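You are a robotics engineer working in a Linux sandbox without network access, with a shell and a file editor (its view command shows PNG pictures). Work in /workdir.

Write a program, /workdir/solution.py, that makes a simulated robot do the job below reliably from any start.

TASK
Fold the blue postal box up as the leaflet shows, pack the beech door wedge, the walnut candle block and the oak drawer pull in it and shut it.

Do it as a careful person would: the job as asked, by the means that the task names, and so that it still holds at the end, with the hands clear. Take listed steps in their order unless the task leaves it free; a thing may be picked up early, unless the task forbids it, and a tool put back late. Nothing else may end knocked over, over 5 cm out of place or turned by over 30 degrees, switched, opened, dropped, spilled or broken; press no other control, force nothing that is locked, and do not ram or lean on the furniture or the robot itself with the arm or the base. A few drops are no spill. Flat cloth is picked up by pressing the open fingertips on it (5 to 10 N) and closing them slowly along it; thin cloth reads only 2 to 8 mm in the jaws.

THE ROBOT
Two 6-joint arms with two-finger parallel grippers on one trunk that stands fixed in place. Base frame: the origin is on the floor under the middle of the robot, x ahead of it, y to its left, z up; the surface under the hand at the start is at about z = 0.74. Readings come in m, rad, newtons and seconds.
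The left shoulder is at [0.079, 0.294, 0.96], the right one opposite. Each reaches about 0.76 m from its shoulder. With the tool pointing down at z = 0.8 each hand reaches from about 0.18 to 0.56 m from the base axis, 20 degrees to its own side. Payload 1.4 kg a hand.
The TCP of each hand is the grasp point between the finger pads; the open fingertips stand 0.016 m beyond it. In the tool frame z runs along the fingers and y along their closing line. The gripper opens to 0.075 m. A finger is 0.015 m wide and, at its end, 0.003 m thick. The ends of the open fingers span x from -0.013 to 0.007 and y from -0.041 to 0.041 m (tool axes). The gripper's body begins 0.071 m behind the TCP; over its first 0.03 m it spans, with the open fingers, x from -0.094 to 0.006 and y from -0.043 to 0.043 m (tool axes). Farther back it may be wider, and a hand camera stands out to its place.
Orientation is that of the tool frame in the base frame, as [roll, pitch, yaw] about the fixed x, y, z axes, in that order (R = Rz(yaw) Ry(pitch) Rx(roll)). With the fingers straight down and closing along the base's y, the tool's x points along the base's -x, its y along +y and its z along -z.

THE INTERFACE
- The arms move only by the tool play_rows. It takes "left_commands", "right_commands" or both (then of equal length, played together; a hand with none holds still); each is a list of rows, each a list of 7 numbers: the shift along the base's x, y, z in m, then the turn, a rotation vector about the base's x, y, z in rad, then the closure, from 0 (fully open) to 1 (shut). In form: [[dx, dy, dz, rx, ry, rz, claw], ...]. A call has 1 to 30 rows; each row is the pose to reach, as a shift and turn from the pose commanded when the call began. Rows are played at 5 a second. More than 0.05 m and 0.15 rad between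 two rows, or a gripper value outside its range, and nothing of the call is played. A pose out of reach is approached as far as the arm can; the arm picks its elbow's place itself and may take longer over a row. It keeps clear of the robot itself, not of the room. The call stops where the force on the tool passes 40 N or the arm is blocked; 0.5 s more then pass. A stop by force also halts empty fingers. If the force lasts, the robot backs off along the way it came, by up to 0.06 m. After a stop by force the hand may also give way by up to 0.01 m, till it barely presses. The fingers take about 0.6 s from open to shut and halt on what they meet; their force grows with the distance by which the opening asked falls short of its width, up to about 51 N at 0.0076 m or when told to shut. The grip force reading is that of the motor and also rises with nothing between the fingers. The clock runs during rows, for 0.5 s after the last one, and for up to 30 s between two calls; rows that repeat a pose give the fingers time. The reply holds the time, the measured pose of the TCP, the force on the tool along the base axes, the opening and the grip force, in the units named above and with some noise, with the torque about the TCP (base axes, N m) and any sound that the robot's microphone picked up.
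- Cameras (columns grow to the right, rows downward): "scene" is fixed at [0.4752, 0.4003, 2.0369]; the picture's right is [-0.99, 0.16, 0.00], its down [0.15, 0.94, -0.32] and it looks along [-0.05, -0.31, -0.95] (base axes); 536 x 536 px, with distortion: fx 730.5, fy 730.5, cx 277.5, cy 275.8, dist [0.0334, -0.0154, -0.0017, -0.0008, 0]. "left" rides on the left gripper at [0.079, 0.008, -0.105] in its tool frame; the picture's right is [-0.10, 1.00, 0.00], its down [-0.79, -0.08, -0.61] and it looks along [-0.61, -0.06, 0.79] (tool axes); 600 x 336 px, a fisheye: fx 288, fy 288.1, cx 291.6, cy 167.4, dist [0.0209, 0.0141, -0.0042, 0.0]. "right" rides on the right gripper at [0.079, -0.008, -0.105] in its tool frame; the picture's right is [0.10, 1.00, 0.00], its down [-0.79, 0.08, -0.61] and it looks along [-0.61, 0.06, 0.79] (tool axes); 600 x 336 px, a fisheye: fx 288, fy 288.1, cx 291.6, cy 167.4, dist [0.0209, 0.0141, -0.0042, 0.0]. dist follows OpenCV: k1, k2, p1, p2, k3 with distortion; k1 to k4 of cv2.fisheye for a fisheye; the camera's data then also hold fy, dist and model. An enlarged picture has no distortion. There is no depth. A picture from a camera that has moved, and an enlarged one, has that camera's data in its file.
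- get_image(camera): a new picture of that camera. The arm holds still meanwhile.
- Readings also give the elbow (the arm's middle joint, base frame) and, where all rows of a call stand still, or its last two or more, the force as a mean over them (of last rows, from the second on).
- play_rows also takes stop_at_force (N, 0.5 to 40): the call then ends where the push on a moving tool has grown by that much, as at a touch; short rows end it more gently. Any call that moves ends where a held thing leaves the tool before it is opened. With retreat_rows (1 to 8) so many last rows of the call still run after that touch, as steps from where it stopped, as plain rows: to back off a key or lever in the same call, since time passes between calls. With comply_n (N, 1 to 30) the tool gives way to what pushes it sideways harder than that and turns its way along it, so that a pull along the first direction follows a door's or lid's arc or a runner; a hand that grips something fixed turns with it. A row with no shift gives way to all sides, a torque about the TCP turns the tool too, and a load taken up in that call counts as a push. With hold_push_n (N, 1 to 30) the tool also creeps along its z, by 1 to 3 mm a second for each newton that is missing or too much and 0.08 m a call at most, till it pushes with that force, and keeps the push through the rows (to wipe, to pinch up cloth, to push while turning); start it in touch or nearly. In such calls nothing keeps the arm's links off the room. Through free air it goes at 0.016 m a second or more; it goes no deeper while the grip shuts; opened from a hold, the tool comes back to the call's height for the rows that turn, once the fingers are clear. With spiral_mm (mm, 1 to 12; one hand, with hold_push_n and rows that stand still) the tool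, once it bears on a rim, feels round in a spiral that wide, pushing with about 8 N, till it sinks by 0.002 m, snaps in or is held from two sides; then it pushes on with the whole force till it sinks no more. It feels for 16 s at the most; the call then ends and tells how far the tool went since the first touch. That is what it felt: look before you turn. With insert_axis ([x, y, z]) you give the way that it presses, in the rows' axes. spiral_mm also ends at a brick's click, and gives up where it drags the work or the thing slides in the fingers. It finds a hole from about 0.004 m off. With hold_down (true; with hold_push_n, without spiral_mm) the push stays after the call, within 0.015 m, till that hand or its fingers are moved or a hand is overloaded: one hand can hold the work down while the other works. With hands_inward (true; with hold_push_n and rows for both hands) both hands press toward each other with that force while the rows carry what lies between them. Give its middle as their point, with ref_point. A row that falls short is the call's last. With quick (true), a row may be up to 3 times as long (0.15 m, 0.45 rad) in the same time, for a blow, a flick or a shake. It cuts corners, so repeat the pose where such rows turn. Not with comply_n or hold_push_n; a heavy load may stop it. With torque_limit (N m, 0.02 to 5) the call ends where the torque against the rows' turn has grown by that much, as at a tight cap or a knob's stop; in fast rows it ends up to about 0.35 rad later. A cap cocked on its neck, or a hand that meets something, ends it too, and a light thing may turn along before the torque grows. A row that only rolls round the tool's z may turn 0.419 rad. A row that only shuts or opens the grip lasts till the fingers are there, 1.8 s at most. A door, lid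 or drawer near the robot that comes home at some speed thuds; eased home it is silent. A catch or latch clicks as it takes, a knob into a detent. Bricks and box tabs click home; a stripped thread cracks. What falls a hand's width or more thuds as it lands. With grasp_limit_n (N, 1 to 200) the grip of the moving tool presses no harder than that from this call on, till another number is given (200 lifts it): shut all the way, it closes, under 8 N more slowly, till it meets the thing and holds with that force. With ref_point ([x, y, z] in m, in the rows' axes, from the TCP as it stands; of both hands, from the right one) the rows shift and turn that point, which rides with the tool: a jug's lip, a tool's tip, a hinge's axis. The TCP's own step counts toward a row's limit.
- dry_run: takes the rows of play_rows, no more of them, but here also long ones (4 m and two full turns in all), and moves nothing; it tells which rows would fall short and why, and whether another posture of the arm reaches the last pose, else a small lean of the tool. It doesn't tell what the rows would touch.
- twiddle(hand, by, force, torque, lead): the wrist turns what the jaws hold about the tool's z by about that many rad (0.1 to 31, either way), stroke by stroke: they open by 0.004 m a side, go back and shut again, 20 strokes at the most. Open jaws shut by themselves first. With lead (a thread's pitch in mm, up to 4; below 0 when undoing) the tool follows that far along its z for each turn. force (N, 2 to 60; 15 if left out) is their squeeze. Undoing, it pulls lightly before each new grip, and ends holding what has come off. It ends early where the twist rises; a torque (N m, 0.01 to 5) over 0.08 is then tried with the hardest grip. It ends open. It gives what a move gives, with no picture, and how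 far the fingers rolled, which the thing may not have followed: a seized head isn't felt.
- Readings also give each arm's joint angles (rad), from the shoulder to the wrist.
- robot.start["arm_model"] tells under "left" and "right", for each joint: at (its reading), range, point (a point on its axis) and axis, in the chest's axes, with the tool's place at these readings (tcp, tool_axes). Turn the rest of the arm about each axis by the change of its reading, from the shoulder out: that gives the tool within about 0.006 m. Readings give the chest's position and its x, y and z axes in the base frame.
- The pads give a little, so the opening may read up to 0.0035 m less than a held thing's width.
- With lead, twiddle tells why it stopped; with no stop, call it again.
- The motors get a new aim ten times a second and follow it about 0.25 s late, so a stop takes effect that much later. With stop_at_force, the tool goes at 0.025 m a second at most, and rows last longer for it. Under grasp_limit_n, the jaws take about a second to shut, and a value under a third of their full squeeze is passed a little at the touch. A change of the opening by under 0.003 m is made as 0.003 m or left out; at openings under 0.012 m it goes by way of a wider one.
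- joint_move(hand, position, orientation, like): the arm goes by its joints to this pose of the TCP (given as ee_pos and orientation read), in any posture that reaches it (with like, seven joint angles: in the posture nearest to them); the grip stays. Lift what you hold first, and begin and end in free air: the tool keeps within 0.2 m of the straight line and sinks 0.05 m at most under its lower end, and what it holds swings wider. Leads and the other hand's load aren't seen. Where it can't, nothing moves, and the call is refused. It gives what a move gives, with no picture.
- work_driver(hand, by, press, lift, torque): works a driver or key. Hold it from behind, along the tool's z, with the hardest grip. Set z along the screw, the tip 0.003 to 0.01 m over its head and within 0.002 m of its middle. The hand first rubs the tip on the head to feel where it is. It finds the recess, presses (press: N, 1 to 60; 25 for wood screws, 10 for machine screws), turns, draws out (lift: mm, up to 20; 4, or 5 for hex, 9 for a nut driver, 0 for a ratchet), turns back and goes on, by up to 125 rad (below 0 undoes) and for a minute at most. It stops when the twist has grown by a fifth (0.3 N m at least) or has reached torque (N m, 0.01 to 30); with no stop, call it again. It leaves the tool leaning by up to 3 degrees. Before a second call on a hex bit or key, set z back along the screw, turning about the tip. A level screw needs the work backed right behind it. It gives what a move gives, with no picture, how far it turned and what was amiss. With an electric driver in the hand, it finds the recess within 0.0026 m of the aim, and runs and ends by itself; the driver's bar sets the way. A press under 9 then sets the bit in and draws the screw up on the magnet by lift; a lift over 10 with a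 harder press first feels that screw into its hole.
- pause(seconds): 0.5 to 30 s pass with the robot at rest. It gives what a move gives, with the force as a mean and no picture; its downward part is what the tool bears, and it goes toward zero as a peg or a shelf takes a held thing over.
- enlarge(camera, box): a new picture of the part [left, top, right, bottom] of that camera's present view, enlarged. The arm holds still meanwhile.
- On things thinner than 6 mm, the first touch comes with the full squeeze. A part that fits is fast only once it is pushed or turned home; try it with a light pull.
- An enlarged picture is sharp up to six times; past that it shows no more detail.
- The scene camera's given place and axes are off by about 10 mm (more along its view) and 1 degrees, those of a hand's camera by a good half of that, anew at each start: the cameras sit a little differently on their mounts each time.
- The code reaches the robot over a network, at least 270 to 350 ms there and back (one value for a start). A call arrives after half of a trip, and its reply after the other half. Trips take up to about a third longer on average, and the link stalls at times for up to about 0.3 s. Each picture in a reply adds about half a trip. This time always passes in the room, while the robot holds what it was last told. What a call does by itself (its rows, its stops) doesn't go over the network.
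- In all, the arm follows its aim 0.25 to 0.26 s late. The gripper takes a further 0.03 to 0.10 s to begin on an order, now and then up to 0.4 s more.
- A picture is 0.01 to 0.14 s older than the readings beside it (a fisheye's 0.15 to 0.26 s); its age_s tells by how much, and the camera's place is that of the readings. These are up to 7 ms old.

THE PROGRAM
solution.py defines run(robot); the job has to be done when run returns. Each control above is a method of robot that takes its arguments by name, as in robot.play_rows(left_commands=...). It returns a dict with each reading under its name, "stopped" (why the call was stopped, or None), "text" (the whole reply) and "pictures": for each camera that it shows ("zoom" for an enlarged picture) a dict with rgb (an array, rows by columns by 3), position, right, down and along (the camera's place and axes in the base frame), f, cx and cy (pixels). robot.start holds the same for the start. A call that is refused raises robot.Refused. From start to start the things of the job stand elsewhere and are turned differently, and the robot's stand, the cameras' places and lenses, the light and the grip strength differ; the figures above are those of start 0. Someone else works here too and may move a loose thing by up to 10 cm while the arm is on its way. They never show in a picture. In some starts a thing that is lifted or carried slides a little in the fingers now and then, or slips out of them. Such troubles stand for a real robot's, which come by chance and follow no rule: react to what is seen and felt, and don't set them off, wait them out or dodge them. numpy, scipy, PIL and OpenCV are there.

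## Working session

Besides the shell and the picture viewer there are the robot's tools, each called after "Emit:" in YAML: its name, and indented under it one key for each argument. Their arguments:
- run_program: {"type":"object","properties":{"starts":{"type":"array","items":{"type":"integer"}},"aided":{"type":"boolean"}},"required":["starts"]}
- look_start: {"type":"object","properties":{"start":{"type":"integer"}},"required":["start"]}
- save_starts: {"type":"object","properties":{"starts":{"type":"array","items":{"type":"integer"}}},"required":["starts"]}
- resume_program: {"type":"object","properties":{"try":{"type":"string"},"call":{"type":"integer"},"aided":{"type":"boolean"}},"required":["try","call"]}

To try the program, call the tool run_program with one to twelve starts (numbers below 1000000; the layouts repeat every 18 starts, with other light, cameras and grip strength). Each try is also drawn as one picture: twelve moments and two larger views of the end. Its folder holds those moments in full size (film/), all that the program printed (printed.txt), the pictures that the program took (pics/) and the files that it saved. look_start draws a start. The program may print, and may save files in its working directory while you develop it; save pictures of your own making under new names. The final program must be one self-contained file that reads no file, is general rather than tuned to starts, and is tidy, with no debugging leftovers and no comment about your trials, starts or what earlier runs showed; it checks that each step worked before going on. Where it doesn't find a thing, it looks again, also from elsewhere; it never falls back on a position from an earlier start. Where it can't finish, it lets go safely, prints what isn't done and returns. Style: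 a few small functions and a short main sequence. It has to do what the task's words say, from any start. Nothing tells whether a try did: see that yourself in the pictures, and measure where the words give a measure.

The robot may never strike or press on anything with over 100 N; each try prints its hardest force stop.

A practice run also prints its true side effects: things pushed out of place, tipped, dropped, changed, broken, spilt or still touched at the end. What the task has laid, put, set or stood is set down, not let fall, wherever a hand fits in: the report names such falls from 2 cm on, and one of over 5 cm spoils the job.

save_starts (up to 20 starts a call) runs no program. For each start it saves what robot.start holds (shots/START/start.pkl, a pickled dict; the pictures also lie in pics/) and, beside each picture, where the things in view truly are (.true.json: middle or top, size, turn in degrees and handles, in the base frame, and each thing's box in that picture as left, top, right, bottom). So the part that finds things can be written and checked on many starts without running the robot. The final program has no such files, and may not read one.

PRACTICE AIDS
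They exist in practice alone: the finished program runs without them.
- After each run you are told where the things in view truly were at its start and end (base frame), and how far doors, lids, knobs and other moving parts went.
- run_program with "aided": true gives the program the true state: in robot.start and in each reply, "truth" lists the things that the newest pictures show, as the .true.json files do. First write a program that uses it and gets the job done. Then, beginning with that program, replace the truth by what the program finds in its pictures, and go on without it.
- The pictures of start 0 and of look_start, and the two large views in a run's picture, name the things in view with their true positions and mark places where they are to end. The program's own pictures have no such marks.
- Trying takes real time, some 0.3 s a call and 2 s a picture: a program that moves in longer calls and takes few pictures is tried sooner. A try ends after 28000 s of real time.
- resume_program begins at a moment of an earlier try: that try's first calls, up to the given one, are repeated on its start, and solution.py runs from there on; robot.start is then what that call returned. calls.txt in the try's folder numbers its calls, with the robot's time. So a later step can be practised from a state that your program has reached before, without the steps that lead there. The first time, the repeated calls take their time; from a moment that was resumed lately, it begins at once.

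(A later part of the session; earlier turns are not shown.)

```bash
cd /workdir && cat my/nip.py my/lid.py my/pack.py
```

```text
class Nip:
    def __init__(s, name, yaw, along, pitch=0): s.name, s.yaw, s.along, s.pitch, s.r = name, yaw, along, pitch, depth(name)
    def stroke(s, box, back, rolls, widths, press=0, lift=0, height=0, speed=0.05, side=0):
        back, rolls, widths, press, lift, height, side = np.broadcast_arrays(*map(np.atleast_1d, (back, rolls, widths, press, lift, height, side)))
        R = leaning(s.yaw + 0*rolls, np.pi + 0*rolls, rolls) @ about(1, s.pitch)
        pts = np.c_[-back, s.along + 0*back, CARD/2 + height + corner_drop(R) + 0.002*np.sin(rolls).clip(0)]
        push = np.c_[-side, 0*back, lift - press, 0*back, -(press + lift)*widths/2*np.cos(rolls), 0*back]
        return stroke(box.crease(s.name), R, pts, widths, push, speed, -X)
def nip_works(box, name):
    frame = box.crease(name); works=[]
    for along in {"side": (0, 0.045, -0.045), "wing": np.array([0.225, 0.205, 0.245]) * frame[1, 1], "flap": (0, 0.035, -0.035)}[name[:4]]:
        for yaw in (np.pi/2, -np.pi/2):
            for pitch in (0, 15, -15, 30, -30):
                n = Nip(name, yaw, along, rad(pitch))
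                works.append(Work([n.stroke(box, .027, 0, .075, height=.05), n.stroke(box, .027, rad([0, 30, 15]), [.07, .06, .02], 20, 5)], None, None, abs(pitch)/8e3, n))
    return works
def hand_state(B, arm, n):
    T = inv(B.box.T @ B.box.crease(n.name)) @ arm.tip(); y = T[:3,1]*np.sign(T[0,1])
    log('    inner', np.round((T[:3,3]-y*arm.width/2)*1e3,1), 'outer', np.round((T[:3,3]+y*arm.width/2)*1e3,1), 'roll %.1f w %.1f grip %.0f' % (np.degrees(np.arcsin(y[2])), arm.width*1e3, _DEV['last'].get(arm.side+'_grasp_force',0)), arm.force, tr())
def chain(*ss):
    return Stroke(*(np.concatenate([s[k] for s in ss]) for k in range(3)), ss[0].speed)
def nip_up(B, name, until, dwell, enough=0.002, plan=None, end=.014):
    H=B.hands
    globals()['note']=lambda *a:None
    if plan is None:
        plan=B.plan(nip_works(B.box,name),[name],[],enough=enough); B.begin(plan)
    arm,n=plan.arm,plan.work.how
    def do(s,**k): B.do(arm,s,**k); hand_state(B,arm,n)
    def back():
        T = inv(B.box.T @ B.box.crease(n.name)) @ arm.tip(); return -(T[0,3]-abs(T[0,1])*arm.width/2)
    def under(s,by=.012): return s._replace(widths=s.widths-by)
    for k in range(7):
        H.picture(arm); sync(B); box=B.box; rest=box.angles[name]; log('CYCLE',k,tr())
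        if rest>until: break
        flat=rest<rad(4); r0=rad(-2.5); N=20 if flat else 15; P=29; S=8 if flat else 6
        a=min(.075-n.r*np.cos(rest)-.005, n.r+.004); w=min(a+n.r*np.cos(rest),.075)
        land=chain(n.stroke(box,a,r0,.075,height=[.012,.005]), n.stroke(box,a,r0,.075,[3,10,P-8],[-1,-3,-3]))
        do(chain(land,under(n.stroke(box,a,r0,[w]*4,P-3,-3*flat,side=np.linspace(2,S,4)))),grasp_limit_n=N)
        top=np.arctan2(.013,a); going=True
        if arm.width>w-.008 and rest<rad(45):
            rolls=rad([0,4,9,14] if flat else [0,10,20,30]); top=rolls[-1]
            s=(n.r*np.sin(rest)+a*np.sin(rolls))/n.r; ws=a*np.cos(rolls)+n.r*np.sqrt(1-np.minimum(s,.8)**2)
            do(under(n.stroke(box,a,rolls,ws,P,[2,5,4,4],side=S,speed=.03),.012 if end else .010))
            a=back()
            T = inv(B.box.T @ B.box.crease(n.name)) @ arm.tip()
            going = not flat and arm.width<ws[-1]-.009 and a>.02
        if going:
            ws=np.linspace(arm.width,end if end else a*np.cos(top)+n.r*np.cos(rad(100)-top)+.0015,5)[1:]
            do(n.stroke(box,a,np.interp(ws,[a,a+.02],[top,top*(.5 if top<.5 else 1)]),ws,P-5,0,side=3,speed=.02))
            H.wait(dwell); a=back(); log(tr())
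        do(chain(n.stroke(box,a,[top,top,top/2,0],[arm.width+.005,min(.075,arm.width+.03),.075,.075],[P-5,15,10,2],0),n.stroke(box,a,0,.075,height=[.004,.02])))
    do(n.stroke(box,a,0,.075,height=[.055]))


# ---------------------------------------------------------------- the back wall and the lid

class Closer:
    """The hand that takes the lid over, leaning back; places are those of its front finger, from the back wall's crease."""

    def __init__(self, yaw, pitch, along):
        self.R, self.along = leaning(yaw, 0, rad(31)) @ about(1, pitch), along

    def stroke(self, box, points, widths=0, pushes=(0, 0, 0)):
        return stroke(box.crease("back"), self.R, points + self.along * Y + corner_drop(self.R) * Z, widths, pushes, 0.07, -X)

    def place(self, box, arm):
        T = inv(box.T @ box.crease("back")) @ arm.tip()
        return (T[:3, 3] - T[:3, 1] * np.sign(T[0, 1]) * arm.width / 2 - corner_drop(self.R) * Z) * [1, 0, 1]

    def behind(self, angles):
        """Where the finger is when the back wall and the lid together are bent so far."""
        angles = np.atleast_1d(angles)
        r = np.interp(angles, rad([45, 75, 100, 135, 145, 180]), [0.158, 0.138, 0.135, 0.074, 0.061, 0.058])
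        sink = np.interp(angles, rad([45, 75]), [0.018, 0])
        return arc(0.051, np.minimum(angles, np.pi / 2)) + arc(r, angles) + arc(0.004, angles - np.pi / 2) - np.outer(sink, Z)

    def pushing(self, box, angles, offset=0, extra=0):
        angles = np.atleast_1d(angles)
        return self.stroke(box, self.behind(angles) + offset, np.interp(angles, rad([100, 135]), [0, 0.073]),
                           arc(np.interp(angles, rad([110, 135]), [1.5, 0]), angles + np.pi / 2) + extra)

    def lifting(self, box, angles, width, back=0, pull=0):
        """The jaws stand astride the flap and take the lid's end up."""
        angles, back = np.broadcast_arrays(np.atleast_1d(angles), back)
        R = about(1, -0.6 * angles) @ self.R
        points = arc(0.204, angles, self.along) - R[:, :, 2] * (0.018 + back[:, None])
        return stroke(box.crease("back"), R, points, width, arc(pull, angles + 0.6), 0.08)

    def raising(self, box, way=1):
        """From behind the lid's end to the back wall, which it pushes upright."""
        points = np.array([[235, 0, 75], [200, 0, 70], [150, 0, 110], [95, 0, 150], [45, 0, 150], [20, 0, 100], [3, 0, 45], [3, 0, 45]]) / 1e3
        return self.stroke(box, points[::way], 0, np.outer([0, 0, 1, 1, 1.5, 2.5, 4, 4][::way], -X))


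def closers():
    return [(Closer(yaw, pitch, along), abs(pitch) / 150 + abs(along) / 30) for yaw in (np.pi / 2, -np.pi / 2)
            for pitch in rad([0, 15, -15, 30, -30]) for along in (0, 0.03, -0.03)]


def back_works(box):
    holds = presses([[u, v, CARD] for v in (0.02, -0.01) for u in (0, 0.025, -0.025)])
    return [Work([c.lifting(box, 0, 0.036, 0.05), c.lifting(box, rad([0, 35, 68]), 0.02), c.raising(box)], holds, -HOLD * Z, cost, c)
            for c, cost in closers()]


def raise_back(bench):
    plan = bench.plan(back_works(bench.box), family("back"), [bench.box.folded({"back": a}) for a in rad([30, 60, 90])], enough=0.003)
    arm, closer = plan.arm, plan.work.how
    bench.begin(plan)
    bench.look(arm)
    box = bench.box
    bench.do(arm, closer.lifting(box, 0, 0.036, [0.025, 0]), hold=HOLD)
    bench.do(arm, closer.lifting(box, [0] * 4, 0), hold=HOLD, grasp_limit_n=200)
    bench.do(arm, closer.lifting(box, rad([10, 20, 30, 40, 50, 60, 68]), 0, pull=2), hold=HOLD)
    bench.hands.picture(arm); log(tr())
    bench.do(arm, closer.lifting(box, rad([60, 50, 40, 32]), 0), hold=HOLD)
    bench.do(arm, chain(closer.lifting(box, rad(32), 0.036, [0, 0, 0, 0.045]), closer.stroke(box, np.array([[0.24, 0, 0.15]]), 0.02)), hold=HOLD)
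    bench.look(arm)
    bench.do(arm, closer.raising(box), hold=HOLD)
    bench.hands.picture(arm); log(tr())
    bench.do(arm, closer.stroke(box, np.array([[30, 0, 70], [80, 0, 120], [170, 0, 140], [200, 0, 170]]) / 1e3), hold=HOLD)
    bench.box.angles["back"] = rad(45)
    bench.look(arm)
    bench.end(plan)


def tucking(box, R, along, points, push=0):
    """The upper finger of the hand that leans out over the front wall, in the frame of that wall's crease."""
    return stroke(box.crease("front"), R, np.array(points) + along * Y + corner_drop(R) * Z, 0.01, -push * X, 0.08, -X)


def shut_works(box):
    turns = [leaning(yaw, 0, rad(lean)) @ about(1, rad(pitch)) for lean in (40, 32) for pitch in (0, 15, -15, 30, -30) for yaw in (np.pi / 2, -np.pi / 2)]
    holds = np.array([tucking(box, R, along, [-0.006, 0, 0.0535]).poses[0] for along in (0, 0.025, -0.025) for R in turns])
    return [Work([c.pushing(box, box.angles["back"], [0.04, 0, 0]), c.pushing(box, rad([75, 100, 120, 135, 156, 180]))],
                 holds, -HOLD * Z, cost, c) for c, cost in closers()]


def shut_lid(B):
    H=B.hands
    states = [B.box.folded({'back': a, 'lid': b}) for a, b in rad([[60, 0], [90, 0], [90, 22], [90, 45]])]
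    plan = B.plan(shut_works(B.box), family('back'), states, enough=0.003)
    arm, c = plan.arm, plan.work.how; other = H.other(arm)
    B.begin(plan, 0.01); B.look(arm); box = B.box; a = box.angles['back'] + box.angles['lid']
    log('anchor', apply(inv(box.T @ box.crease('front')), other.tip()[:3, 3]) * 1e3)
    for part in (np.linspace(a, rad(75), 3), rad([88, 100]), rad([110, 120]), rad([128, 135])):
        B.do(arm, c.pushing(box, part), hold=15)
    H.picture(other); B.look(other); log(tr())
    B.c, B.arm, B.hold = c, arm, plan.hold
    keep('half', B)


def tuck(B):
    H=B.hands; c=B.c; arm=B.arm; other=H.other(arm); box=B.box; hold = inv(box.crease('front')) @ B.hold
    def A(x, z, f=0): return tucking(box, hold[:3, :3], hold[1, 3], [x, 0, z], f)
    def show():
        T = inv(box.T @ box.crease('front')) @ other.tip()
        log('   B', np.round(c.place(box, arm)*1e3), 'A', np.round((T[:3, 3] - T[:3, 1]*np.sign(T[0, 1])*other.width/2)*1e3), tr())
    globals()['note']=lambda *a: show()
    def both(sa, sb):
        plans = {}; claws = {}; pushes = {}
        for x, s in ((other, sa), (arm, sb)):
            plans[x] = x.solve(between(x.tip(x.goal), box.T @ s.poses[-1], [.2, .4, .6, .8, 1, 1]))[0]; claws[x] = 1 - s.widths[-1]/JAW
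            pushes[x] = np.linspace(x.push, wrench(s.pushes[-1], box.T[:3, :3]), 6)[[1, 2, 3, 4, 5, 5]]
        H.play(plans, claws, pushes); show()
    def Bs(x, z, offset=0, push=(0, 0, 0)): return c.stroke(box, np.array([x, 0, z]) + offset, .073, push)
    offset = np.zeros(3)
    for k, (x, z) in enumerate(((-.047, .096), (-.048, .086), (-.05, .0815))):
        if k == 1: B.do(other, chain(A(-.006, .0535), A(-.003, .06), A(.03, .075), A(.045, .095)))
        B.do(arm, Bs(x, z, offset), hold=15 * (k == 0)); offset += .7*([x, 0, z] - c.place(box, arm))
    H.picture(other); snap(H, (200, 200, 450, 450))
    for x, z, f in ((.01, .093, 1), (-.005, .085, 3), (-.013, .083, 3.5), (-.014, .083, 4)):
        both(A(x, z, f), Bs(-.061, .0815, offset * Z, -f*X)); offset += .6*(.0815 - c.place(box, arm)[2])*Z
    H.picture(other)
    for za, zb, f in ((.072, .077, 1), (.061, .072, 2), (.061, .066, 5), (.061, .063, 8), (.061, .063, 11)):
        both(A(-.013, za, 4), Bs(-.061, zb, offset * Z, [-4, 0, -f]))
        if c.place(box, arm)[2] < .066: break
    H.picture(other)
    both(A(.01, .08), Bs(-.059, .063, offset * Z, [-1, 0, -f]))
    B.do(other, A(.04, .11))
    B.do(arm, Bs(-.059, .054, 0, -14*Z)); H.picture(other); log(tr()); H.wait(5)
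    B.do(arm, Bs(-.055, .065)); B.do(arm, Bs(-.02, .13))
    H.picture(other); log(tr()); H.wait(20); H.picture(other); snap(H, (200, 200, 450, 450)); log(tr(1))
note0=note


# ---------------------------------------------------------------- packing

SIZES = {"beech": (0.1, 0.032, 0.028), "walnut": (0.054, 0.054, 0.028), "oak": (0.1, 0.022, 0.028)}
GRIP_AT = {"beech": (-0.015, -0.032, 0.005), "walnut": (0, 0.012, -0.012), "oak": (0, 0.028, -0.028)}
SLOTS = {"oak": (-0.051, -0.005), "beech": (0.044, -0.005), "walnut": (-0.006, 0.035)}      # or mirrored


def item_turns(name):
    return np.arange(0, 2 * np.pi, np.pi / 2 if name == "walnut" else np.pi)


def item_grips(name):
    """Poses of the fingertips in an item's frame, and what speaks against each."""
    grips, costs = [], []
    for yaw in item_turns(name):
        for along in GRIP_AT[name]:
            for pitch in rad(np.arange(-50, 51, 10)):
                for roll in rad([0, 10, -10]):
                    R = about(2, yaw) @ about(0, roll) @ about(1, pitch) @ upright(0.0)
                    at = along * (heading(yaw) if name == "walnut" else X) + R[:, 2] * [0.012, 0.012, 0]
                    grips.append(pose(R, at + (0.004 + corner_drop(R) + 0.02 * abs(roll)) * Z))
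                    costs.append(0.006 * pitch ** 2 + 0.03 * abs(roll) + 0.1 * abs(along - GRIP_AT[name][0]))
    return np.array(grips), np.array(costs)


def best_carry(bench, name):
    """The arm, the grip and the item's place in the box that leave the most room."""
    T, low, high = bench.items[name]
    grips, costs = item_grips(name)
    others = [(B, a + [0.006, 0.006, 0], b - 0.006) for n, (B, a, b) in bench.items.items() if n != name]
    things, panels = [CHEST, *bench.leaflet, *others], bench.box.blocks()
    slots = [(m, pose(about(2, yaw + np.pi / 2), [m * SLOTS[name][0], SLOTS[name][1], CARD])) for m in bench.mirrors for yaw in item_turns(name)]
    best = -1, None
    for arm in bench.hands.arms:
        def room(poses, width):
            return elbow_room(arm, np.array(poses), width, np.zeros(3), things, panels)[3].min(0)
        picking = room([T @ grips, raised(T @ grips, 0.05), raised(T @ grips, 0.09)], min(2 * high[1] + 0.025, JAW))
        for mirror, slot in slots:
            down = bench.box.T @ slot @ grips
            score = np.minimum(np.minimum(picking, room([down, raised(down, 0.075)], 2 * high[1] + 0.008)), 0.01) - costs
            if score.max() > best[0]:
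                best = score.max(), (arm, grips[score.argmax()], mirror, slot)
    return best


def pack(bench, name):
    hands = bench.hands
    room, (arm, grip, mirror, slot) = best_carry(bench, name)
    log("carry", name, room, arm.side, mirror, np.round(grip[:3, 3] * 1e3), np.round(grip[:3, 2], 2))
    T, low, high = bench.items.pop(name)
    wide = min(2 * high[1] + 0.03, JAW)
    bench.travel({arm: raised(T @ grip, 0.06), hands.other(arm): standby(hands.other(arm))}, {arm: wide})
    hands.picture(arm)
    hands.line(arm, [raised(T @ grip, 0.01), T @ grip], 0.07)
    hands.line(arm, [T @ grip] * 3, width=0, grasp_limit_n=30)
    hands.line(arm, [raised(T @ grip, 0.08)], 0.1)
    log("  held", arm.width * 1e3); hands.picture(arm)
    arm.load = np.c_[apply(inv(grip), np.linspace([low[0] + 0.015, 0, 0.014], [high[0] - 0.015, 0, 0.014], 4)), np.full(4, 0.02)]
    down = bench.box.T @ slot @ grip
    bench.travel({arm: raised(down, 0.075)}, {})
    arm.load = Arm.load
    hands.picture(arm)
    hands.line(arm, [raised(down, 0.034)], 0.08)
    log("  off", apply(inv(bench.box.T), arm.tip()[:3, 3]) * 1e3 - (slot @ grip)[:3, 3] * 1e3)
    hands.settle(arm, raised(down, 0.034), 0.0015, 2)
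    hands.line(arm, [raised(down, 0.004), raised(down, -0.004)], 0.05)
    log("  off", apply(inv(bench.box.T), arm.tip()[:3, 3]) * 1e3 - (slot @ grip)[:3, 3] * 1e3)
    hands.line(arm, [raised(down, -0.004)] * 3, width=2 * high[1] + 0.008)
    hands.line(arm, [raised(down, 0.075)], 0.1, grasp_limit_n=200)
    hands.picture(arm)
    bench.items[name], bench.mirrors = (bench.box.T @ slot, low, high), [mirror]
    it = true_items(_DEV['G'])[name][0]; it = inv(bench.box.T) @ it
    log("  lies", np.round(it[:2, 3] * 1e3), np.degrees(azimuth(it[:3, 0])), "slot", slot[:2, 3] * 1e3, tr())


TOPS = {"beech": [(-0.03, 0, 0.026), (0, 0, 0.019), (0.03, 0, 0.011)], "walnut": [(0, 0, 0.025)],
        "oak": [(0, 0, 0.028), (0.028, 0, 0.028), (-0.028, 0, 0.028)]}


def draw_near(bench, name):
    """Presses a fingertip on an item that lies too far off, and slides it nearer."""
    hands = bench.hands
    T, low, high = bench.items.pop(name)
    shifts = np.array([far * heading(way) for far in (0.04, 0.08, 0.12, 0.16, 0.2) for way in rad(np.arange(90, 271, 15))])
    outline = apply(T, [[x, y, 0.01] for x in (low[0], 0, high[0]) for y in (low[1], high[1])])
    ways = outline + np.multiply.outer(np.linspace(0, 1, 7), shifts)[:, :, None]
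    clear = gaps((ways, 0), bench.things() + bench.box.blocks()).min(-1)
    free = (clear >= np.minimum(clear[0], np.array([0, .01, .01, .01, .01, .02, .03])[:, None]) - 0.001).all(0) & (bench.on_table(ways[-1]).min(-1) > -0.02)
    far = np.min([np.linalg.norm((T[:3, 3] + shifts - arm.foot)[:, :2], axis=1) for arm in hands.arms], 0)
    shift = shifts[np.argmin(np.maximum(far, 0.48) + 0.1 * np.linalg.norm(shifts, axis=1) + ~free)]
    turns = np.array([(yaw, toward, lean) for yaw in rad(np.arange(0, 360, 20)) for toward in rad(np.arange(120, 241, 15)) for lean in rad([20, 35, 45, 52, 58, 63])])
    R = leaning(*turns.T)
    down = pose(R[:, None], apply(T, TOPS[name]) + corner_drop(R)[:, None, None] * Z).reshape(-1, 4, 4)
    best = -1, None, None
    for arm in hands.arms:
        room = elbow_room(arm, np.stack([raised(down, 0.04), down, pose(p=shift) @ down]), 0, -5 * Z, bench.things(), bench.box.blocks())[3].min(0)
        if room.max() > best[0]:
            best = room.max(), arm, down[room.argmax()]
    room, arm, down = best
    log("draw", name, shift, room, arm.side, np.round(down[:3, 2], 2), np.round(down[:3, 0], 2))
    bench.items[name] = T, low, high
    bench.travel({arm: raised(down, 0.04), hands.other(arm): standby(hands.other(arm))}, {arm: 0})
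    hands.picture(arm)
    hands.line(arm, [raised(down, 0.006), down, down, down], 0.06, push=np.outer([0, -1, -4, -5], Z))
    hands.line(arm, [down, pose(p=shift) @ down], 0.06, push=2 * unit(shift) - 5 * Z)
    hands.line(arm, [arm.tip(), raised(arm.tip(), 0.05)], 0.1)
    hands.picture(arm)
    bench.items[name] = pose(p=shift) @ T, low, high
    if not _DEV.get('mock'): bench.items[name] = true_items(_DEV['G'])[name]
    log("  moved", (bench.items[name][0][:3, 3] - T[:3, 3]) * 1e3, _DEV['truth'][[n for n in _DEV['truth'] if n.startswith(name)][0]])
```

```bash
cd /workdir && cat src/dev.py build.sh my/mock.py my/off.py my/vv.py my/x.py; for i in 13 14 15 16 17 18 19 20 21 22 23 24; do echo "--- e$i"; cat my/e$i.py; done
```

```text
# ---------------------------------------------------------------- DEV
import pickle, time, os, traceback
np.set_printoptions(precision=3, suppress=True, linewidth=220)
_LOG = []
_DEV = dict(calls=0, t=0.0, truth={}, last=None)
def log(*a):
    line = f"[{_DEV['calls']} {_DEV['t']:.0f}s] " + " ".join(f"{x:.3f}" if isinstance(x, float) else str(x) for x in a)
    with open("log.txt", "a") as f: f.write(line + "\n")
_NAMES = {'right side':'side+','left side':'side-','right front ear':'front ear+','left front ear':'front ear-','right back ear':'back ear+','left back ear':'back ear-',
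 'front wall':'front','wall top':'rim','inner wall':'inner','back wall':'back','lid':'lid','lid flap':'flap','right lid wing':'wing+','left lid wing':'wing-'}
class Spy:
    def __init__(s, robot):
        s.r = robot; s.start = robot.start; s.Refused = robot.Refused; s.note(robot.start)
    def note(s, r):
        _DEV['t'] = r.get('t', _DEV['t']); _DEV['last'] = r
        _DEV['seen'] = set()
        for t in r.get('truth') or []:
            n = t['name'].replace('blue postal box ', ''); n = _NAMES.get(n, n); _DEV['truth'][n] = t; _DEV['seen'].add(n)
    def __getattr__(s, n):
        def f(**k):
            r = getattr(s.r, n)(**k); _DEV['calls'] += 1; s.note(r)
            ex = [l for l in r['text'].split('\n') if not l.startswith(('left', 'right', 't:', 'taken', 'chest', 'stops so')) or 'short' in l]
            if any(ex) and n != 'enlarge': log('TEXT', ex)
            return r
        return f
def tr(*names):
    T = _DEV['truth']; b = T.get('blue postal box')
    if not b: return ''
    now = {n: round(T[n]['now']) for n in PANELS if n in T}; now['box'] = (*np.round(np.array(b['centre'][:2])*1e3).astype(int).tolist(), b['yaw'], b['tilt'])
    old = _DEV.get('told', {}) if not names else {}; _DEV['told'] = now
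    return " ".join(f"{n.replace(' ear','E')}={v}{'' if n in _DEV['seen'] or n == 'box' else '?'}" for n, v in now.items() if v != old.get(n, 0))
def true_box():
    T = _DEV['truth']; b = T['blue postal box']
    return Box(flat_pose(*b['centre'][:2], rad(b['yaw'])), {n: rad(T[n]['now']) for n in PANELS if n in T})
def save(name, *objs):
    hands = objs[0]; r = hands.robot; hands.robot = None
    pickle.dump((_DEV, objs), open(f"ck_{name}.pkl", "wb")); hands.robot = r
    log("CHECKPOINT", name, "call", _DEV['calls'])
def load(path, robot):
    class U(pickle.Unpickler):
        def find_class(s, m, n):
            return globals()[n] if n in globals() and isinstance(globals()[n], type) and not m.startswith(('numpy', 'scipy')) else super().find_class(m, n)
    d, objs = U(open(path, "rb")).load(); _DEV.update(d); objs[0].robot = Spy(robot)
    for a in objs[0].arms:
        if np.shape(getattr(a, 'goal', 0)) != (6,): a.goal = a.q.copy()
    return objs
def publish():
    import sys, types
    m = types.ModuleType(Arm.__module__); m.__dict__.update(globals()); sys.modules[Arm.__module__] = m
def snap(hands, box=(0, 0, 536, 536)):
    return hands.robot.enlarge(camera='scene', box=list(box))['pictures']['zoom']
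def run(robot):
    publish()
    try:
        main(robot)
    except Exception:
        log(traceback.format_exc()); print(traceback.format_exc()[-600:])
def describe(plan):
    if plan.arm is None: return ''
    d=lambda T: "p%s cam %.0f lean %.0f to %.0f" % (np.round(T[:3,3]*1e3), np.degrees(azimuth(T[:3,0])), np.degrees(np.arccos(-T[2,2])), np.degrees(azimuth(-T[:3,2])))
    return d(plan.work.strokes[0].poses[0]) + ('' if plan.hold is None else ' HOLD ' + d(plan.hold))
def note(B, arm, s):
    p = apply(inv(B.box.T), arm.tip()[:3, 3])
    log('  at', np.round(p*1e3).astype(int), 'off', np.round((p - s.poses[-1][:3, 3])*1e3).astype(int), 'w%.0f' % (arm.width*1e3), tr())
def true_box():
    T = _DEV['truth']; b = T['blue postal box']
    ang = {n: rad(T[n]['now']) for n in PANELS if n in T}
    x0 = np.r_[b['centre'][:2], rad(b['yaw'])]
    m = Box(np.eye(4), ang); P = [np.zeros(2)]; Q = [b['centre'][:2]]
    for n in PANELS:
        if n in T and n in _DEV['seen'] and 'pivot' in T[n] and n[:4] != 'wing' and 'ear' not in n and abs(m.crease(n)[2,3]) < .003:
            P.append(m.crease(n)[:2, 3]); Q.append(T[n]['pivot'][:2])
    P = np.c_[np.array(P), np.zeros(len(P))]
    x = least_squares(lambda x: np.r_[(apply(flat_pose(*x), P)[:, :2] - Q).ravel(), (x[2]-x0[2])*.05], x0).x
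    return Box(flat_pose(*x), ang)
def leaflet_blocks(x, y, yaw):
    T = flat_pose(x, y, yaw)
    return [(T @ pose(about(0, s * rad(20)), [0, s * 0.0965, 0]), np.array([-.21, -.004, 0]), np.array([.21, .004, .282])) for s in (1, -1)]
def true_items(G=np.eye(4)):
    return {n.split()[0]: (G @ flat_pose(*t['centre'][:2], rad(t['yaw'])), np.array(t['size']) * [-.5, -.5, 0], np.array(t['size']) * [.5, .5, 1])
            for n, t in _DEV['truth'].items() if n.split()[0] in ('beech', 'walnut', 'oak')}
def sync(B):
    if _DEV.get('mock'): return
    b = true_box(); B.box = Box(_DEV['G'] @ b.T, b.angles)
def bench(path, robot):
    B, = load(path, robot)[1:]
    if not hasattr(B.hands, 'clicks'): B.hands.clicks = 0
    for a in B.hands.arms: a.push = wrench(a.push)
    if not hasattr(B.hands, 'astray'): B.hands.astray = set()
    if not hasattr(B, 'table'): B.table = hull(np.vstack([apply(flat_pose(.357,-.019,rad(153)), RIM), [T[:3,3] for T,a,b in B.items.values()], [apply(T, [x,0,0]) for T,a,b in B.leaflet for x in (-.21,.21)]]))
    return B
def hull(P):
    return cv2.convexHull(np.float32(P[:, :2]))[:, 0].astype(float)
def keep(name, B): save(name, B.hands, B)
def why(arm, T, width, push, things, panels):
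    q, margin = arm.solve(T); aim = q + arm.strain(q, push)
    balls, aimed = arm_balls(arm, q, width), arm_balls(arm, aim, width)
    lim = np.minimum(q - arm.range[:, 0], arm.range[:, 1] - q)
    parts = dict(joint=(np.minimum.reduce([margin, arm.margin(aim), 2.25 - q[..., 2]]) - .03) / 10, card=np.minimum(gaps(balls, panels), over_table(balls))[..., TIPS:].min(-1) + .004,
        things=gaps(balls, things).min(-1) - .008, chest=gaps(aimed, [CHEST]).min(-1) - .008, give=(0.135 - np.linalg.norm(aimed[0][..., 0, :] - balls[0][..., 0, :], axis=-1)) / 2)
    k = min(parts, key=lambda k: parts[k].min()); i = parts[k].argmin()
    return '%s %.0f@%d%s' % (k, parts[k].min() * 1e3, i, ' j%d' % (lim[i].argmin() + 1 if lim[i].min() < .2 else 0) if k == 'joint' else '')
def whys(B, works, moving, T=None, top=99):
    box = Box(B.box.T if T is None else T, B.box.angles); poses, widths, pushes = joined(works); out = []
    for arm in B.hands.arms:
        for k, w in enumerate(works):
            out.append((why(arm, box.T @ poses[k], widths[k], wrench(pushes[k], box.T[:3, :3]), B.things(), box.blocks([n for n in PANELS if n not in moving])), arm.side[0], k))
    return sorted(out, key=lambda o: -float(o[0].split()[1].split('@')[0]))[:top]
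#!/bin/bash
# usage: build.sh experiment.py
cd /workdir; cat src/[a-z]_*.py src/dev.py $1 > solution.py; python3 -c "
import runpy; runpy.run_path('solution.py')"
"""kinematic-only rehearsal of solution.py (needs a load() of a checkpoint)"""
import runpy,os,sys,numpy as np,shutil
os.makedirs('/tmp/mock',exist_ok=True); os.chdir('/tmp/mock')
if os.path.exists('log.txt'): os.remove('log.txt')
G={'__name__':'<run_path>'}; exec(compile(open('/workdir/solution.py').read(),'solution.py','exec'),G)
H={}
old=G['load']
def load(p,r):
    o=old(p,r); H['h']=o[0]; G['_DEV']['mock']=True; return o
G['load']=load
class R:
    start={}; Refused=Exception; t=0
    def rep(s): return dict(stopped=None,text='',pictures={'zoom':None,'left':None,'right':None},t=s.t)
    def play_rows(s,**k):
        r=s.rep()
        for a in H['h'].arms:
            rows=k.get(a.side+'_commands')
            if rows is None: continue
            rows=np.array(rows); assert len(rows)<=30
            d=np.diff(np.vstack([np.zeros(7),rows]),axis=0); assert np.linalg.norm(d[:,:3],axis=1).max()<.05
            T=a.read(a.aim)@G['pose'](p=[0,0,-.018]); T=G['pose'](G['turn'](rows[-1,3:6])@T[:3,:3],T[:3,3]+rows[-1,:3])@G['pose'](p=[0,0,.018])
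            e=a.error; a.error=e*0; q=a.solve(T)[0]; a.error=e
            q=q-a.lag(q,a.way)
            r.update({a.side+'_joint angles':np.insert(q,2,0),a.side+'_grip_width':.075*(1-rows[-1,6]),a.side+'_force':[0,0,0]}); n=len(rows)
        s.t+=n*.2+.85; r['t']=s.t
        return r
    def __getattr__(s,n): return lambda **k:s.rep()
G['run'](R())
L=open('log.txt').read().split('\n'); print('\n'.join(l[:200] for l in L[-int(sys.argv[1]) if len(sys.argv)>1 else -4:]))
"""offline: exec solution.py namespace, then a snippet"""
import os,sys,numpy as np
os.makedirs('/tmp/mock',exist_ok=True); os.chdir('/tmp/mock')
import glob
src=''.join(open(f).read() for f in sorted(glob.glob('/workdir/src/[a-z]_*.py')))+open('/workdir/src/dev.py').read()+''.join(open('/workdir/my/'+n+'.py').read() for n in ('x','nip','lid','pack','vv'))
G={'__name__':'<run_path>'}; exec(compile(src,'solution.py','exec'),G)
G['log']=lambda *a:print(*[('%.3f'%x if isinstance(x,float) else x) for x in a]); G['publish']()
class R: start={}; Refused=Exception
G['ck']=lambda run,name:G['bench'](glob.glob('/workdir/runs/%03d_*'%run)[0]+'/ck_%s.pkl'%name,R())
exec(compile(open('/workdir/'+sys.argv[1]).read() if len(sys.argv)>1 else sys.stdin.read(),'snip','exec'),G)
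import pickle,json,glob
IDS=[i for i in range(59) if i!=22]
def start(i): return pickle.load(open(f'/workdir/shots/{i}/start.pkl','rb'))
def truth(i):
    T={}
    for j in [i]+[k for k in IDS if k%18==i%18]:
      for c in ['left','right','scene']:
        for t in json.load(open(f'/workdir/shots/{j}/pics/000_{c}.true.json'))['things']: T.setdefault(t['name'],t)
    b=T['blue postal box']
    return np.r_[b['centre'][:2],rad(b['yaw'])],{n.split()[0]:np.r_[t['centre'][:2],rad(t['yaw'])] for n,t in T.items() if n.split()[0] in ('beech','walnut','oak')}
def show(ims,cols,name='a'):
    ims=list(ims)+[0*ims[0]]*(-len(ims)%cols)
    cv2.imwrite(f'/workdir/my/{name}.png',np.vstack([np.hstack(ims[r:r+cols]) for r in range(0,len(ims),cols)])[...,::-1])
def label(im,t): im=np.ascontiguousarray(im); cv2.putText(im,str(t),(4,16),0,.55,(255,255,0),2); return im
def dots(im,px,c=(255,0,0),s=1,r=1):
    for x,y in px:
        if abs(x)<5000 and abs(y)<5000: cv2.circle(im,(int(round((x+.5)*s-.5)),int(round((y+.5)*s-.5))),r,c,-1)
def scene_view(i):
    p=start(i)['pictures']['scene']; b,it=truth(i); v=View(p,camera_pose(p),(.02,.03))
    s=sight_blank(v,Box(flat_pose(*b)))
    if s: v.T=s[0]
    return v if s else None
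def fixtip(H):
    for a in H.arms:
        a.reach=a.reach+[0,0,.002]; a.mount=pose(p=[0,0,-.002])@a.mount; del a.lag; a.push=np.zeros(3)
--- e13
def main(robot):
    B=bench('/workdir/runs/033_start6/ck_front ear-.pkl',robot); H=B.hands; arm=H.right
    p=apply(B.box.T,[-.04,.16,CARD]); P0=p; az=azimuth(p-arm.foot)
    B.travel({H.left:standby(H.left)},{})
    for tag,R,mx in (('radial',leaning(az+np.pi,az+np.pi,rad(35)),26),('tang',leaning(az+np.pi,az-np.pi/2,rad(45)),28),('both',leaning(az+np.pi,az-2.2,rad(40)),28),('vert',leaning(az+np.pi,az+np.pi,rad(12)),34)):
        p=apply(B.box.T,[-.02,.0,CARD]) if tag in ("radial","both") else P0; T=pose(R,p+corner_drop(R)*Z); log(tag,'margin',arm.solve(T)[1])
        B.travel({arm:raised(T,.05)},{arm:0})
        H.line(arm,[raised(T,.005),T,T],.06,push=[0*Z,-2*Z,-6*Z])
        for f in range(8,mx+1,2):
            a0=None
            r=H.line(arm,[T,T],push=-f*Z,rest=2)
            q=arm.q; aim=arm.solve(T)[0]; aim=aim+arm.strain(aim,-f*Z); A,Bb=arm.read(q)@pose(p=-TIP*Z),arm.read(aim)@pose(p=-TIP*Z)
            log(f,'dq %s  d %.0f mm rot %.3f'%((aim-q).round(3),np.linalg.norm(Bb[:3,3]-A[:3,3])*1e3,np.linalg.norm(turn_of(Bb[:3,:3]@A[:3,:3].T))),arm.force)
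            if r['stopped']: break
        H.line(arm,[arm.tip(),raised(T,.05)],.08)
--- e14
def main(robot):
    B=bench('/workdir/runs/033_start6/ck_front ear-.pkl',robot); log(tr(1))
    for name in ('back ear-','back ear+'):
        fold_ear(B,name,rad(163))
    keep('ears',B); log(tr(1))
    fold_up(B,'front',rad(80)); keep('front',B); log(tr(1))
    roll_front(B); keep('rolled',B); log(tr(1))
--- e15
def main(robot):
    B=bench('/workdir/runs/035_start6/ck_ears.pkl',robot); log(tr(1))
    fold_ear(B,'back ear-',rad(165))
    keep('ears',B); log(tr(1))
    fold_up(B,'front',rad(80)); keep('front',B); log(tr(1))
    roll_front(B); keep('rolled',B); log(tr(1))
--- e16
def main(robot):
    r=Spy(robot); log(tr(1)); log([ (k,v) for k,v in _DEV['truth']['inner'].items()])
    r.get_image(camera='left')
    def go(tag,dz,claw,n=3,**k):
        a=r.play_rows(left_commands=[[0,0,dz*min(1,(i+1)/2),0,0,0,claw] for i in range(n)],**k)
        log(tag,a['left_ee_pos'],a['left_force'],a['left_grip_width'],a['left_grasp_force'],tr('x')[:60])
    go('down',-.012,1); go('down',-.012,1); go('down',-.012,1)
    go('loose',0,1-.0085/.075); go('loose',0,1-.0115/.075); go('tight',0,1); go('down',-.01,1)
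    r.get_image(camera='left')
    go('up',.03,1-.025/.075,4); go('up',.04,1-.025/.075,4)
    r.get_image(camera='left')
--- e17
def main(robot):
    r=Spy(robot); log(tr(1)); K=set(robot.start)
    def go(tag,d,claw,n=3,**k):
        a=r.play_rows(left_commands=[[*(np.array(d)*min(1,(i+1)/2)),0,0,0,claw] for i in range(n)],**k)
        log(tag,a['left_ee_pos'],a['left_force'],a['left_grip_width'],a['left_grasp_force'],tr('x')[:100], set(a)-K)
        return a
    a=go('loose',[0,0,0],1-.0085/.075); log(a['text'])
    go('loose',[0,0,0],1-.0115/.075); go('tight',[0,0,0],1); go('down',[0,0,-.01],1)
    go('up',[0,0,.03],1-.025/.075,4); go('up',[0,0,.04],1-.025/.075,4); a=go('up',[0,0,.03],1-.025/.075,4)
    for i in range(2):
        a=go('over',np.r_[np.array([.3744,.0681])-a['left_ee_pos'][:2],0],1,5)
    for i in range(6):
        a=go('press',[0,0,-.012],1,4)
    log(a['text'])
    r.get_image(camera='left')
    go('up',[0,0,.08],1,4)
    r.get_image(camera='left')
--- e18
def main(robot):
    B=bench('/workdir/runs/036_start6/ck_front.pkl',robot); log(tr(1))
    roll_front(B); keep('rolled',B); log(tr(1))
--- e19
def resync(H, arm):
    T = arm.read(arm.aim) @ pose(p=-TIP*Z)
    r = H.take(H.robot.joint_move(hand=arm.side, position=T[:3,3].tolist(), orientation=Rotation.from_matrix(T[:3,:3]).as_euler('xyz').tolist(), like=np.insert(arm.aim,2,0).tolist()))
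    log('joint_move', r['stopped'], 'aim-q', (arm.aim-arm.q)*1e3, 'lag', arm.lag(arm.q, arm.way)*1e3, 'off', (arm.tip()[:3,3]-arm.tip(arm.goal)[:3,3])*1e3)
def main(robot):
    B=bench('/workdir/runs/039_start6/ck_rolled.pkl',robot); log(tr(1)); H=B.hands
    for arm in H.arms:
        log('before', (arm.aim-arm.q)*1e3, 'lag', arm.lag(arm.q, arm.way)*1e3, 'off', (arm.tip()[:3,3]-arm.tip(arm.goal)[:3,3])*1e3)
        resync(H, arm)
    arm=H.left; T=arm.tip(arm.goal)
    for d in ([0,.03,.02],[0,0,0],[.03,0,.02],[0,0,0]):
        H.line(arm,[pose(p=d)@T]); log('off', (arm.tip()[:3,3]-arm.tip(arm.goal)[:3,3])*1e3,(arm.aim-arm.q-arm.lag(arm.q,arm.way))*1e3)
    resync(H, arm)
    roller=Roller((inv(B.box.T@B.box.crease('front'))@T)[:3,:3]); box=B.box
    top=np.array([-.006,0,.054])
    B.do(arm, roller.centred(box,[top+.012*Z]*2,.003))
    B.do(arm, roller.centred(box,[top],.003,-2*Z))
    for press in (16,24,30):
        B.do(arm, roller.centred(box, [top] * 2, 0.003, -press * Z))
        if H.clicks>=2: break
    B.do(arm, roller.centred(box, [top, top + 0.03 * Z], 0.003))
    B.look(arm); keep('latched',B)
    fold_up(B,'wing-',rad(172),3); keep('wing-',B); log(tr(1))
--- e20
def main(robot):
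    B=bench('/workdir/runs/044_start6/ck_wing-.pkl',robot); log(tr(1)); H=B.hands
    nip_up(B,'flap',rad(100),8,0.005); keep('flap',B)
    nip_up(B,'wing+',rad(88),5,0.005); keep('wing+',B); log(tr(1))
--- e21
def main(robot):
    B=bench('/workdir/runs/044_start6/ck_wing-.pkl',robot); log(tr(1)); H=B.hands
    nip_up(B,'flap',rad(45),.5,0.005,end=0); keep('flap',B)
    nip_up(B,'wing+',rad(88),5,0.005); keep('wing+',B); log(tr(1))
    if _DEV.get('mock'): B.box.angles.update({'flap':rad(55),'wing+':rad(100)})
    shut_lid(B); tuck(B); keep('shut',B)
--- e22
def main(robot):
    B=bench('/workdir/runs/047_start6/ck_wing+.pkl',robot); log(tr(1)); H=B.hands
    raise_back(B); keep('back',B); log(tr(1))
    B.mirrors=[1,-1]
    pack(B,'oak')
    for n in ('beech','walnut'):
        draw_near(B,n); pack(B,n); keep(n,B)
    snap(H,(100,200,400,500))
--- e23
def main(robot):
    B=bench('/workdir/runs/051_start6/ck_packed.pkl',robot); log(tr(1)); H=B.hands
    B.items={}
    shut_lid(B); tuck(B); keep('shut',B)
--- e24
def main(robot):
    B=bench('/workdir/runs/048_start6/ck_back.pkl',robot); log(tr(1)); H=B.hands
    B.mirrors=[-1]
    pack(B,'oak'); pack(B,'beech'); draw_near(B,'walnut'); pack(B,'walnut'); keep('packed',B)
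    B.items={}
    shut_lid(B); tuck(B); keep('shut',B)
```

```bash
cd /workdir; ls runs | tail -20; ls runs/052*; cat my/l.sh my/z.py
```

```text
033_start6
034_start6
035_start6
036_start6
037_start6
038_start6
039_start6
040_start6
041_start6
042_start6
043_start6
044_start6
045_start6
046_start6
047_start6
048_start6
049_start6
050_start6
051_start6
052_start6
calls.txt
ck_half.pkl
ck_shut.pkl
film
film.png
log.txt
pics
printed.txt
solution.py
#!/bin/bash
d=$(ls -d /workdir/runs/* | sort | tail -1); echo $d; grep -v "^$" $d/log.txt | grep -Ev "${3:-zzzz}" | sed -e 's/np.float64//g; s/  */ /g; s/\[ /[/g; s/ tilt 0\b//; s/, 0.74[0-9]\]/]/; s/ [0-9]*s\]/]/' | cut -c1-${2:-220} | tail -${1:-40}
import cv2,glob,sys,numpy as np
d=sys.argv[1] if len(sys.argv)>1 and sys.argv[1]!='-' else sorted(glob.glob('runs/*'))[-1]
pat=sys.argv[2] if len(sys.argv)>2 else 'zoom'
f=sorted(glob.glob(f'{d}/pics/*{pat}*.png')); f=[x for x in f if '/000_' not in x]
if len(sys.argv)>3: f=eval('f['+sys.argv[3]+']')
W=int(sys.argv[4]) if len(sys.argv)>4 else 400
ims=[cv2.imread(x) for x in f]; ims=[cv2.putText(cv2.resize(i,(W,int(W*i.shape[0]/i.shape[1])),interpolation=cv2.INTER_AREA),x.split('/')[-1][:-4],(4,16),0,.5,(0,255,255)) for i,x in zip(ims,f)]
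h=max(i.shape[0] for i in ims); ims=[np.pad(i,((0,h-i.shape[0]),(0,0),(0,0))) for i in ims]
n=min(len(ims),max(1,1600//W)); ims+=[0*ims[0]]*(-len(ims)%n)
cv2.imwrite('my/a.png',np.vstack([np.hstack(ims[i:i+n]) for i in range(0,len(ims),n)]))
```

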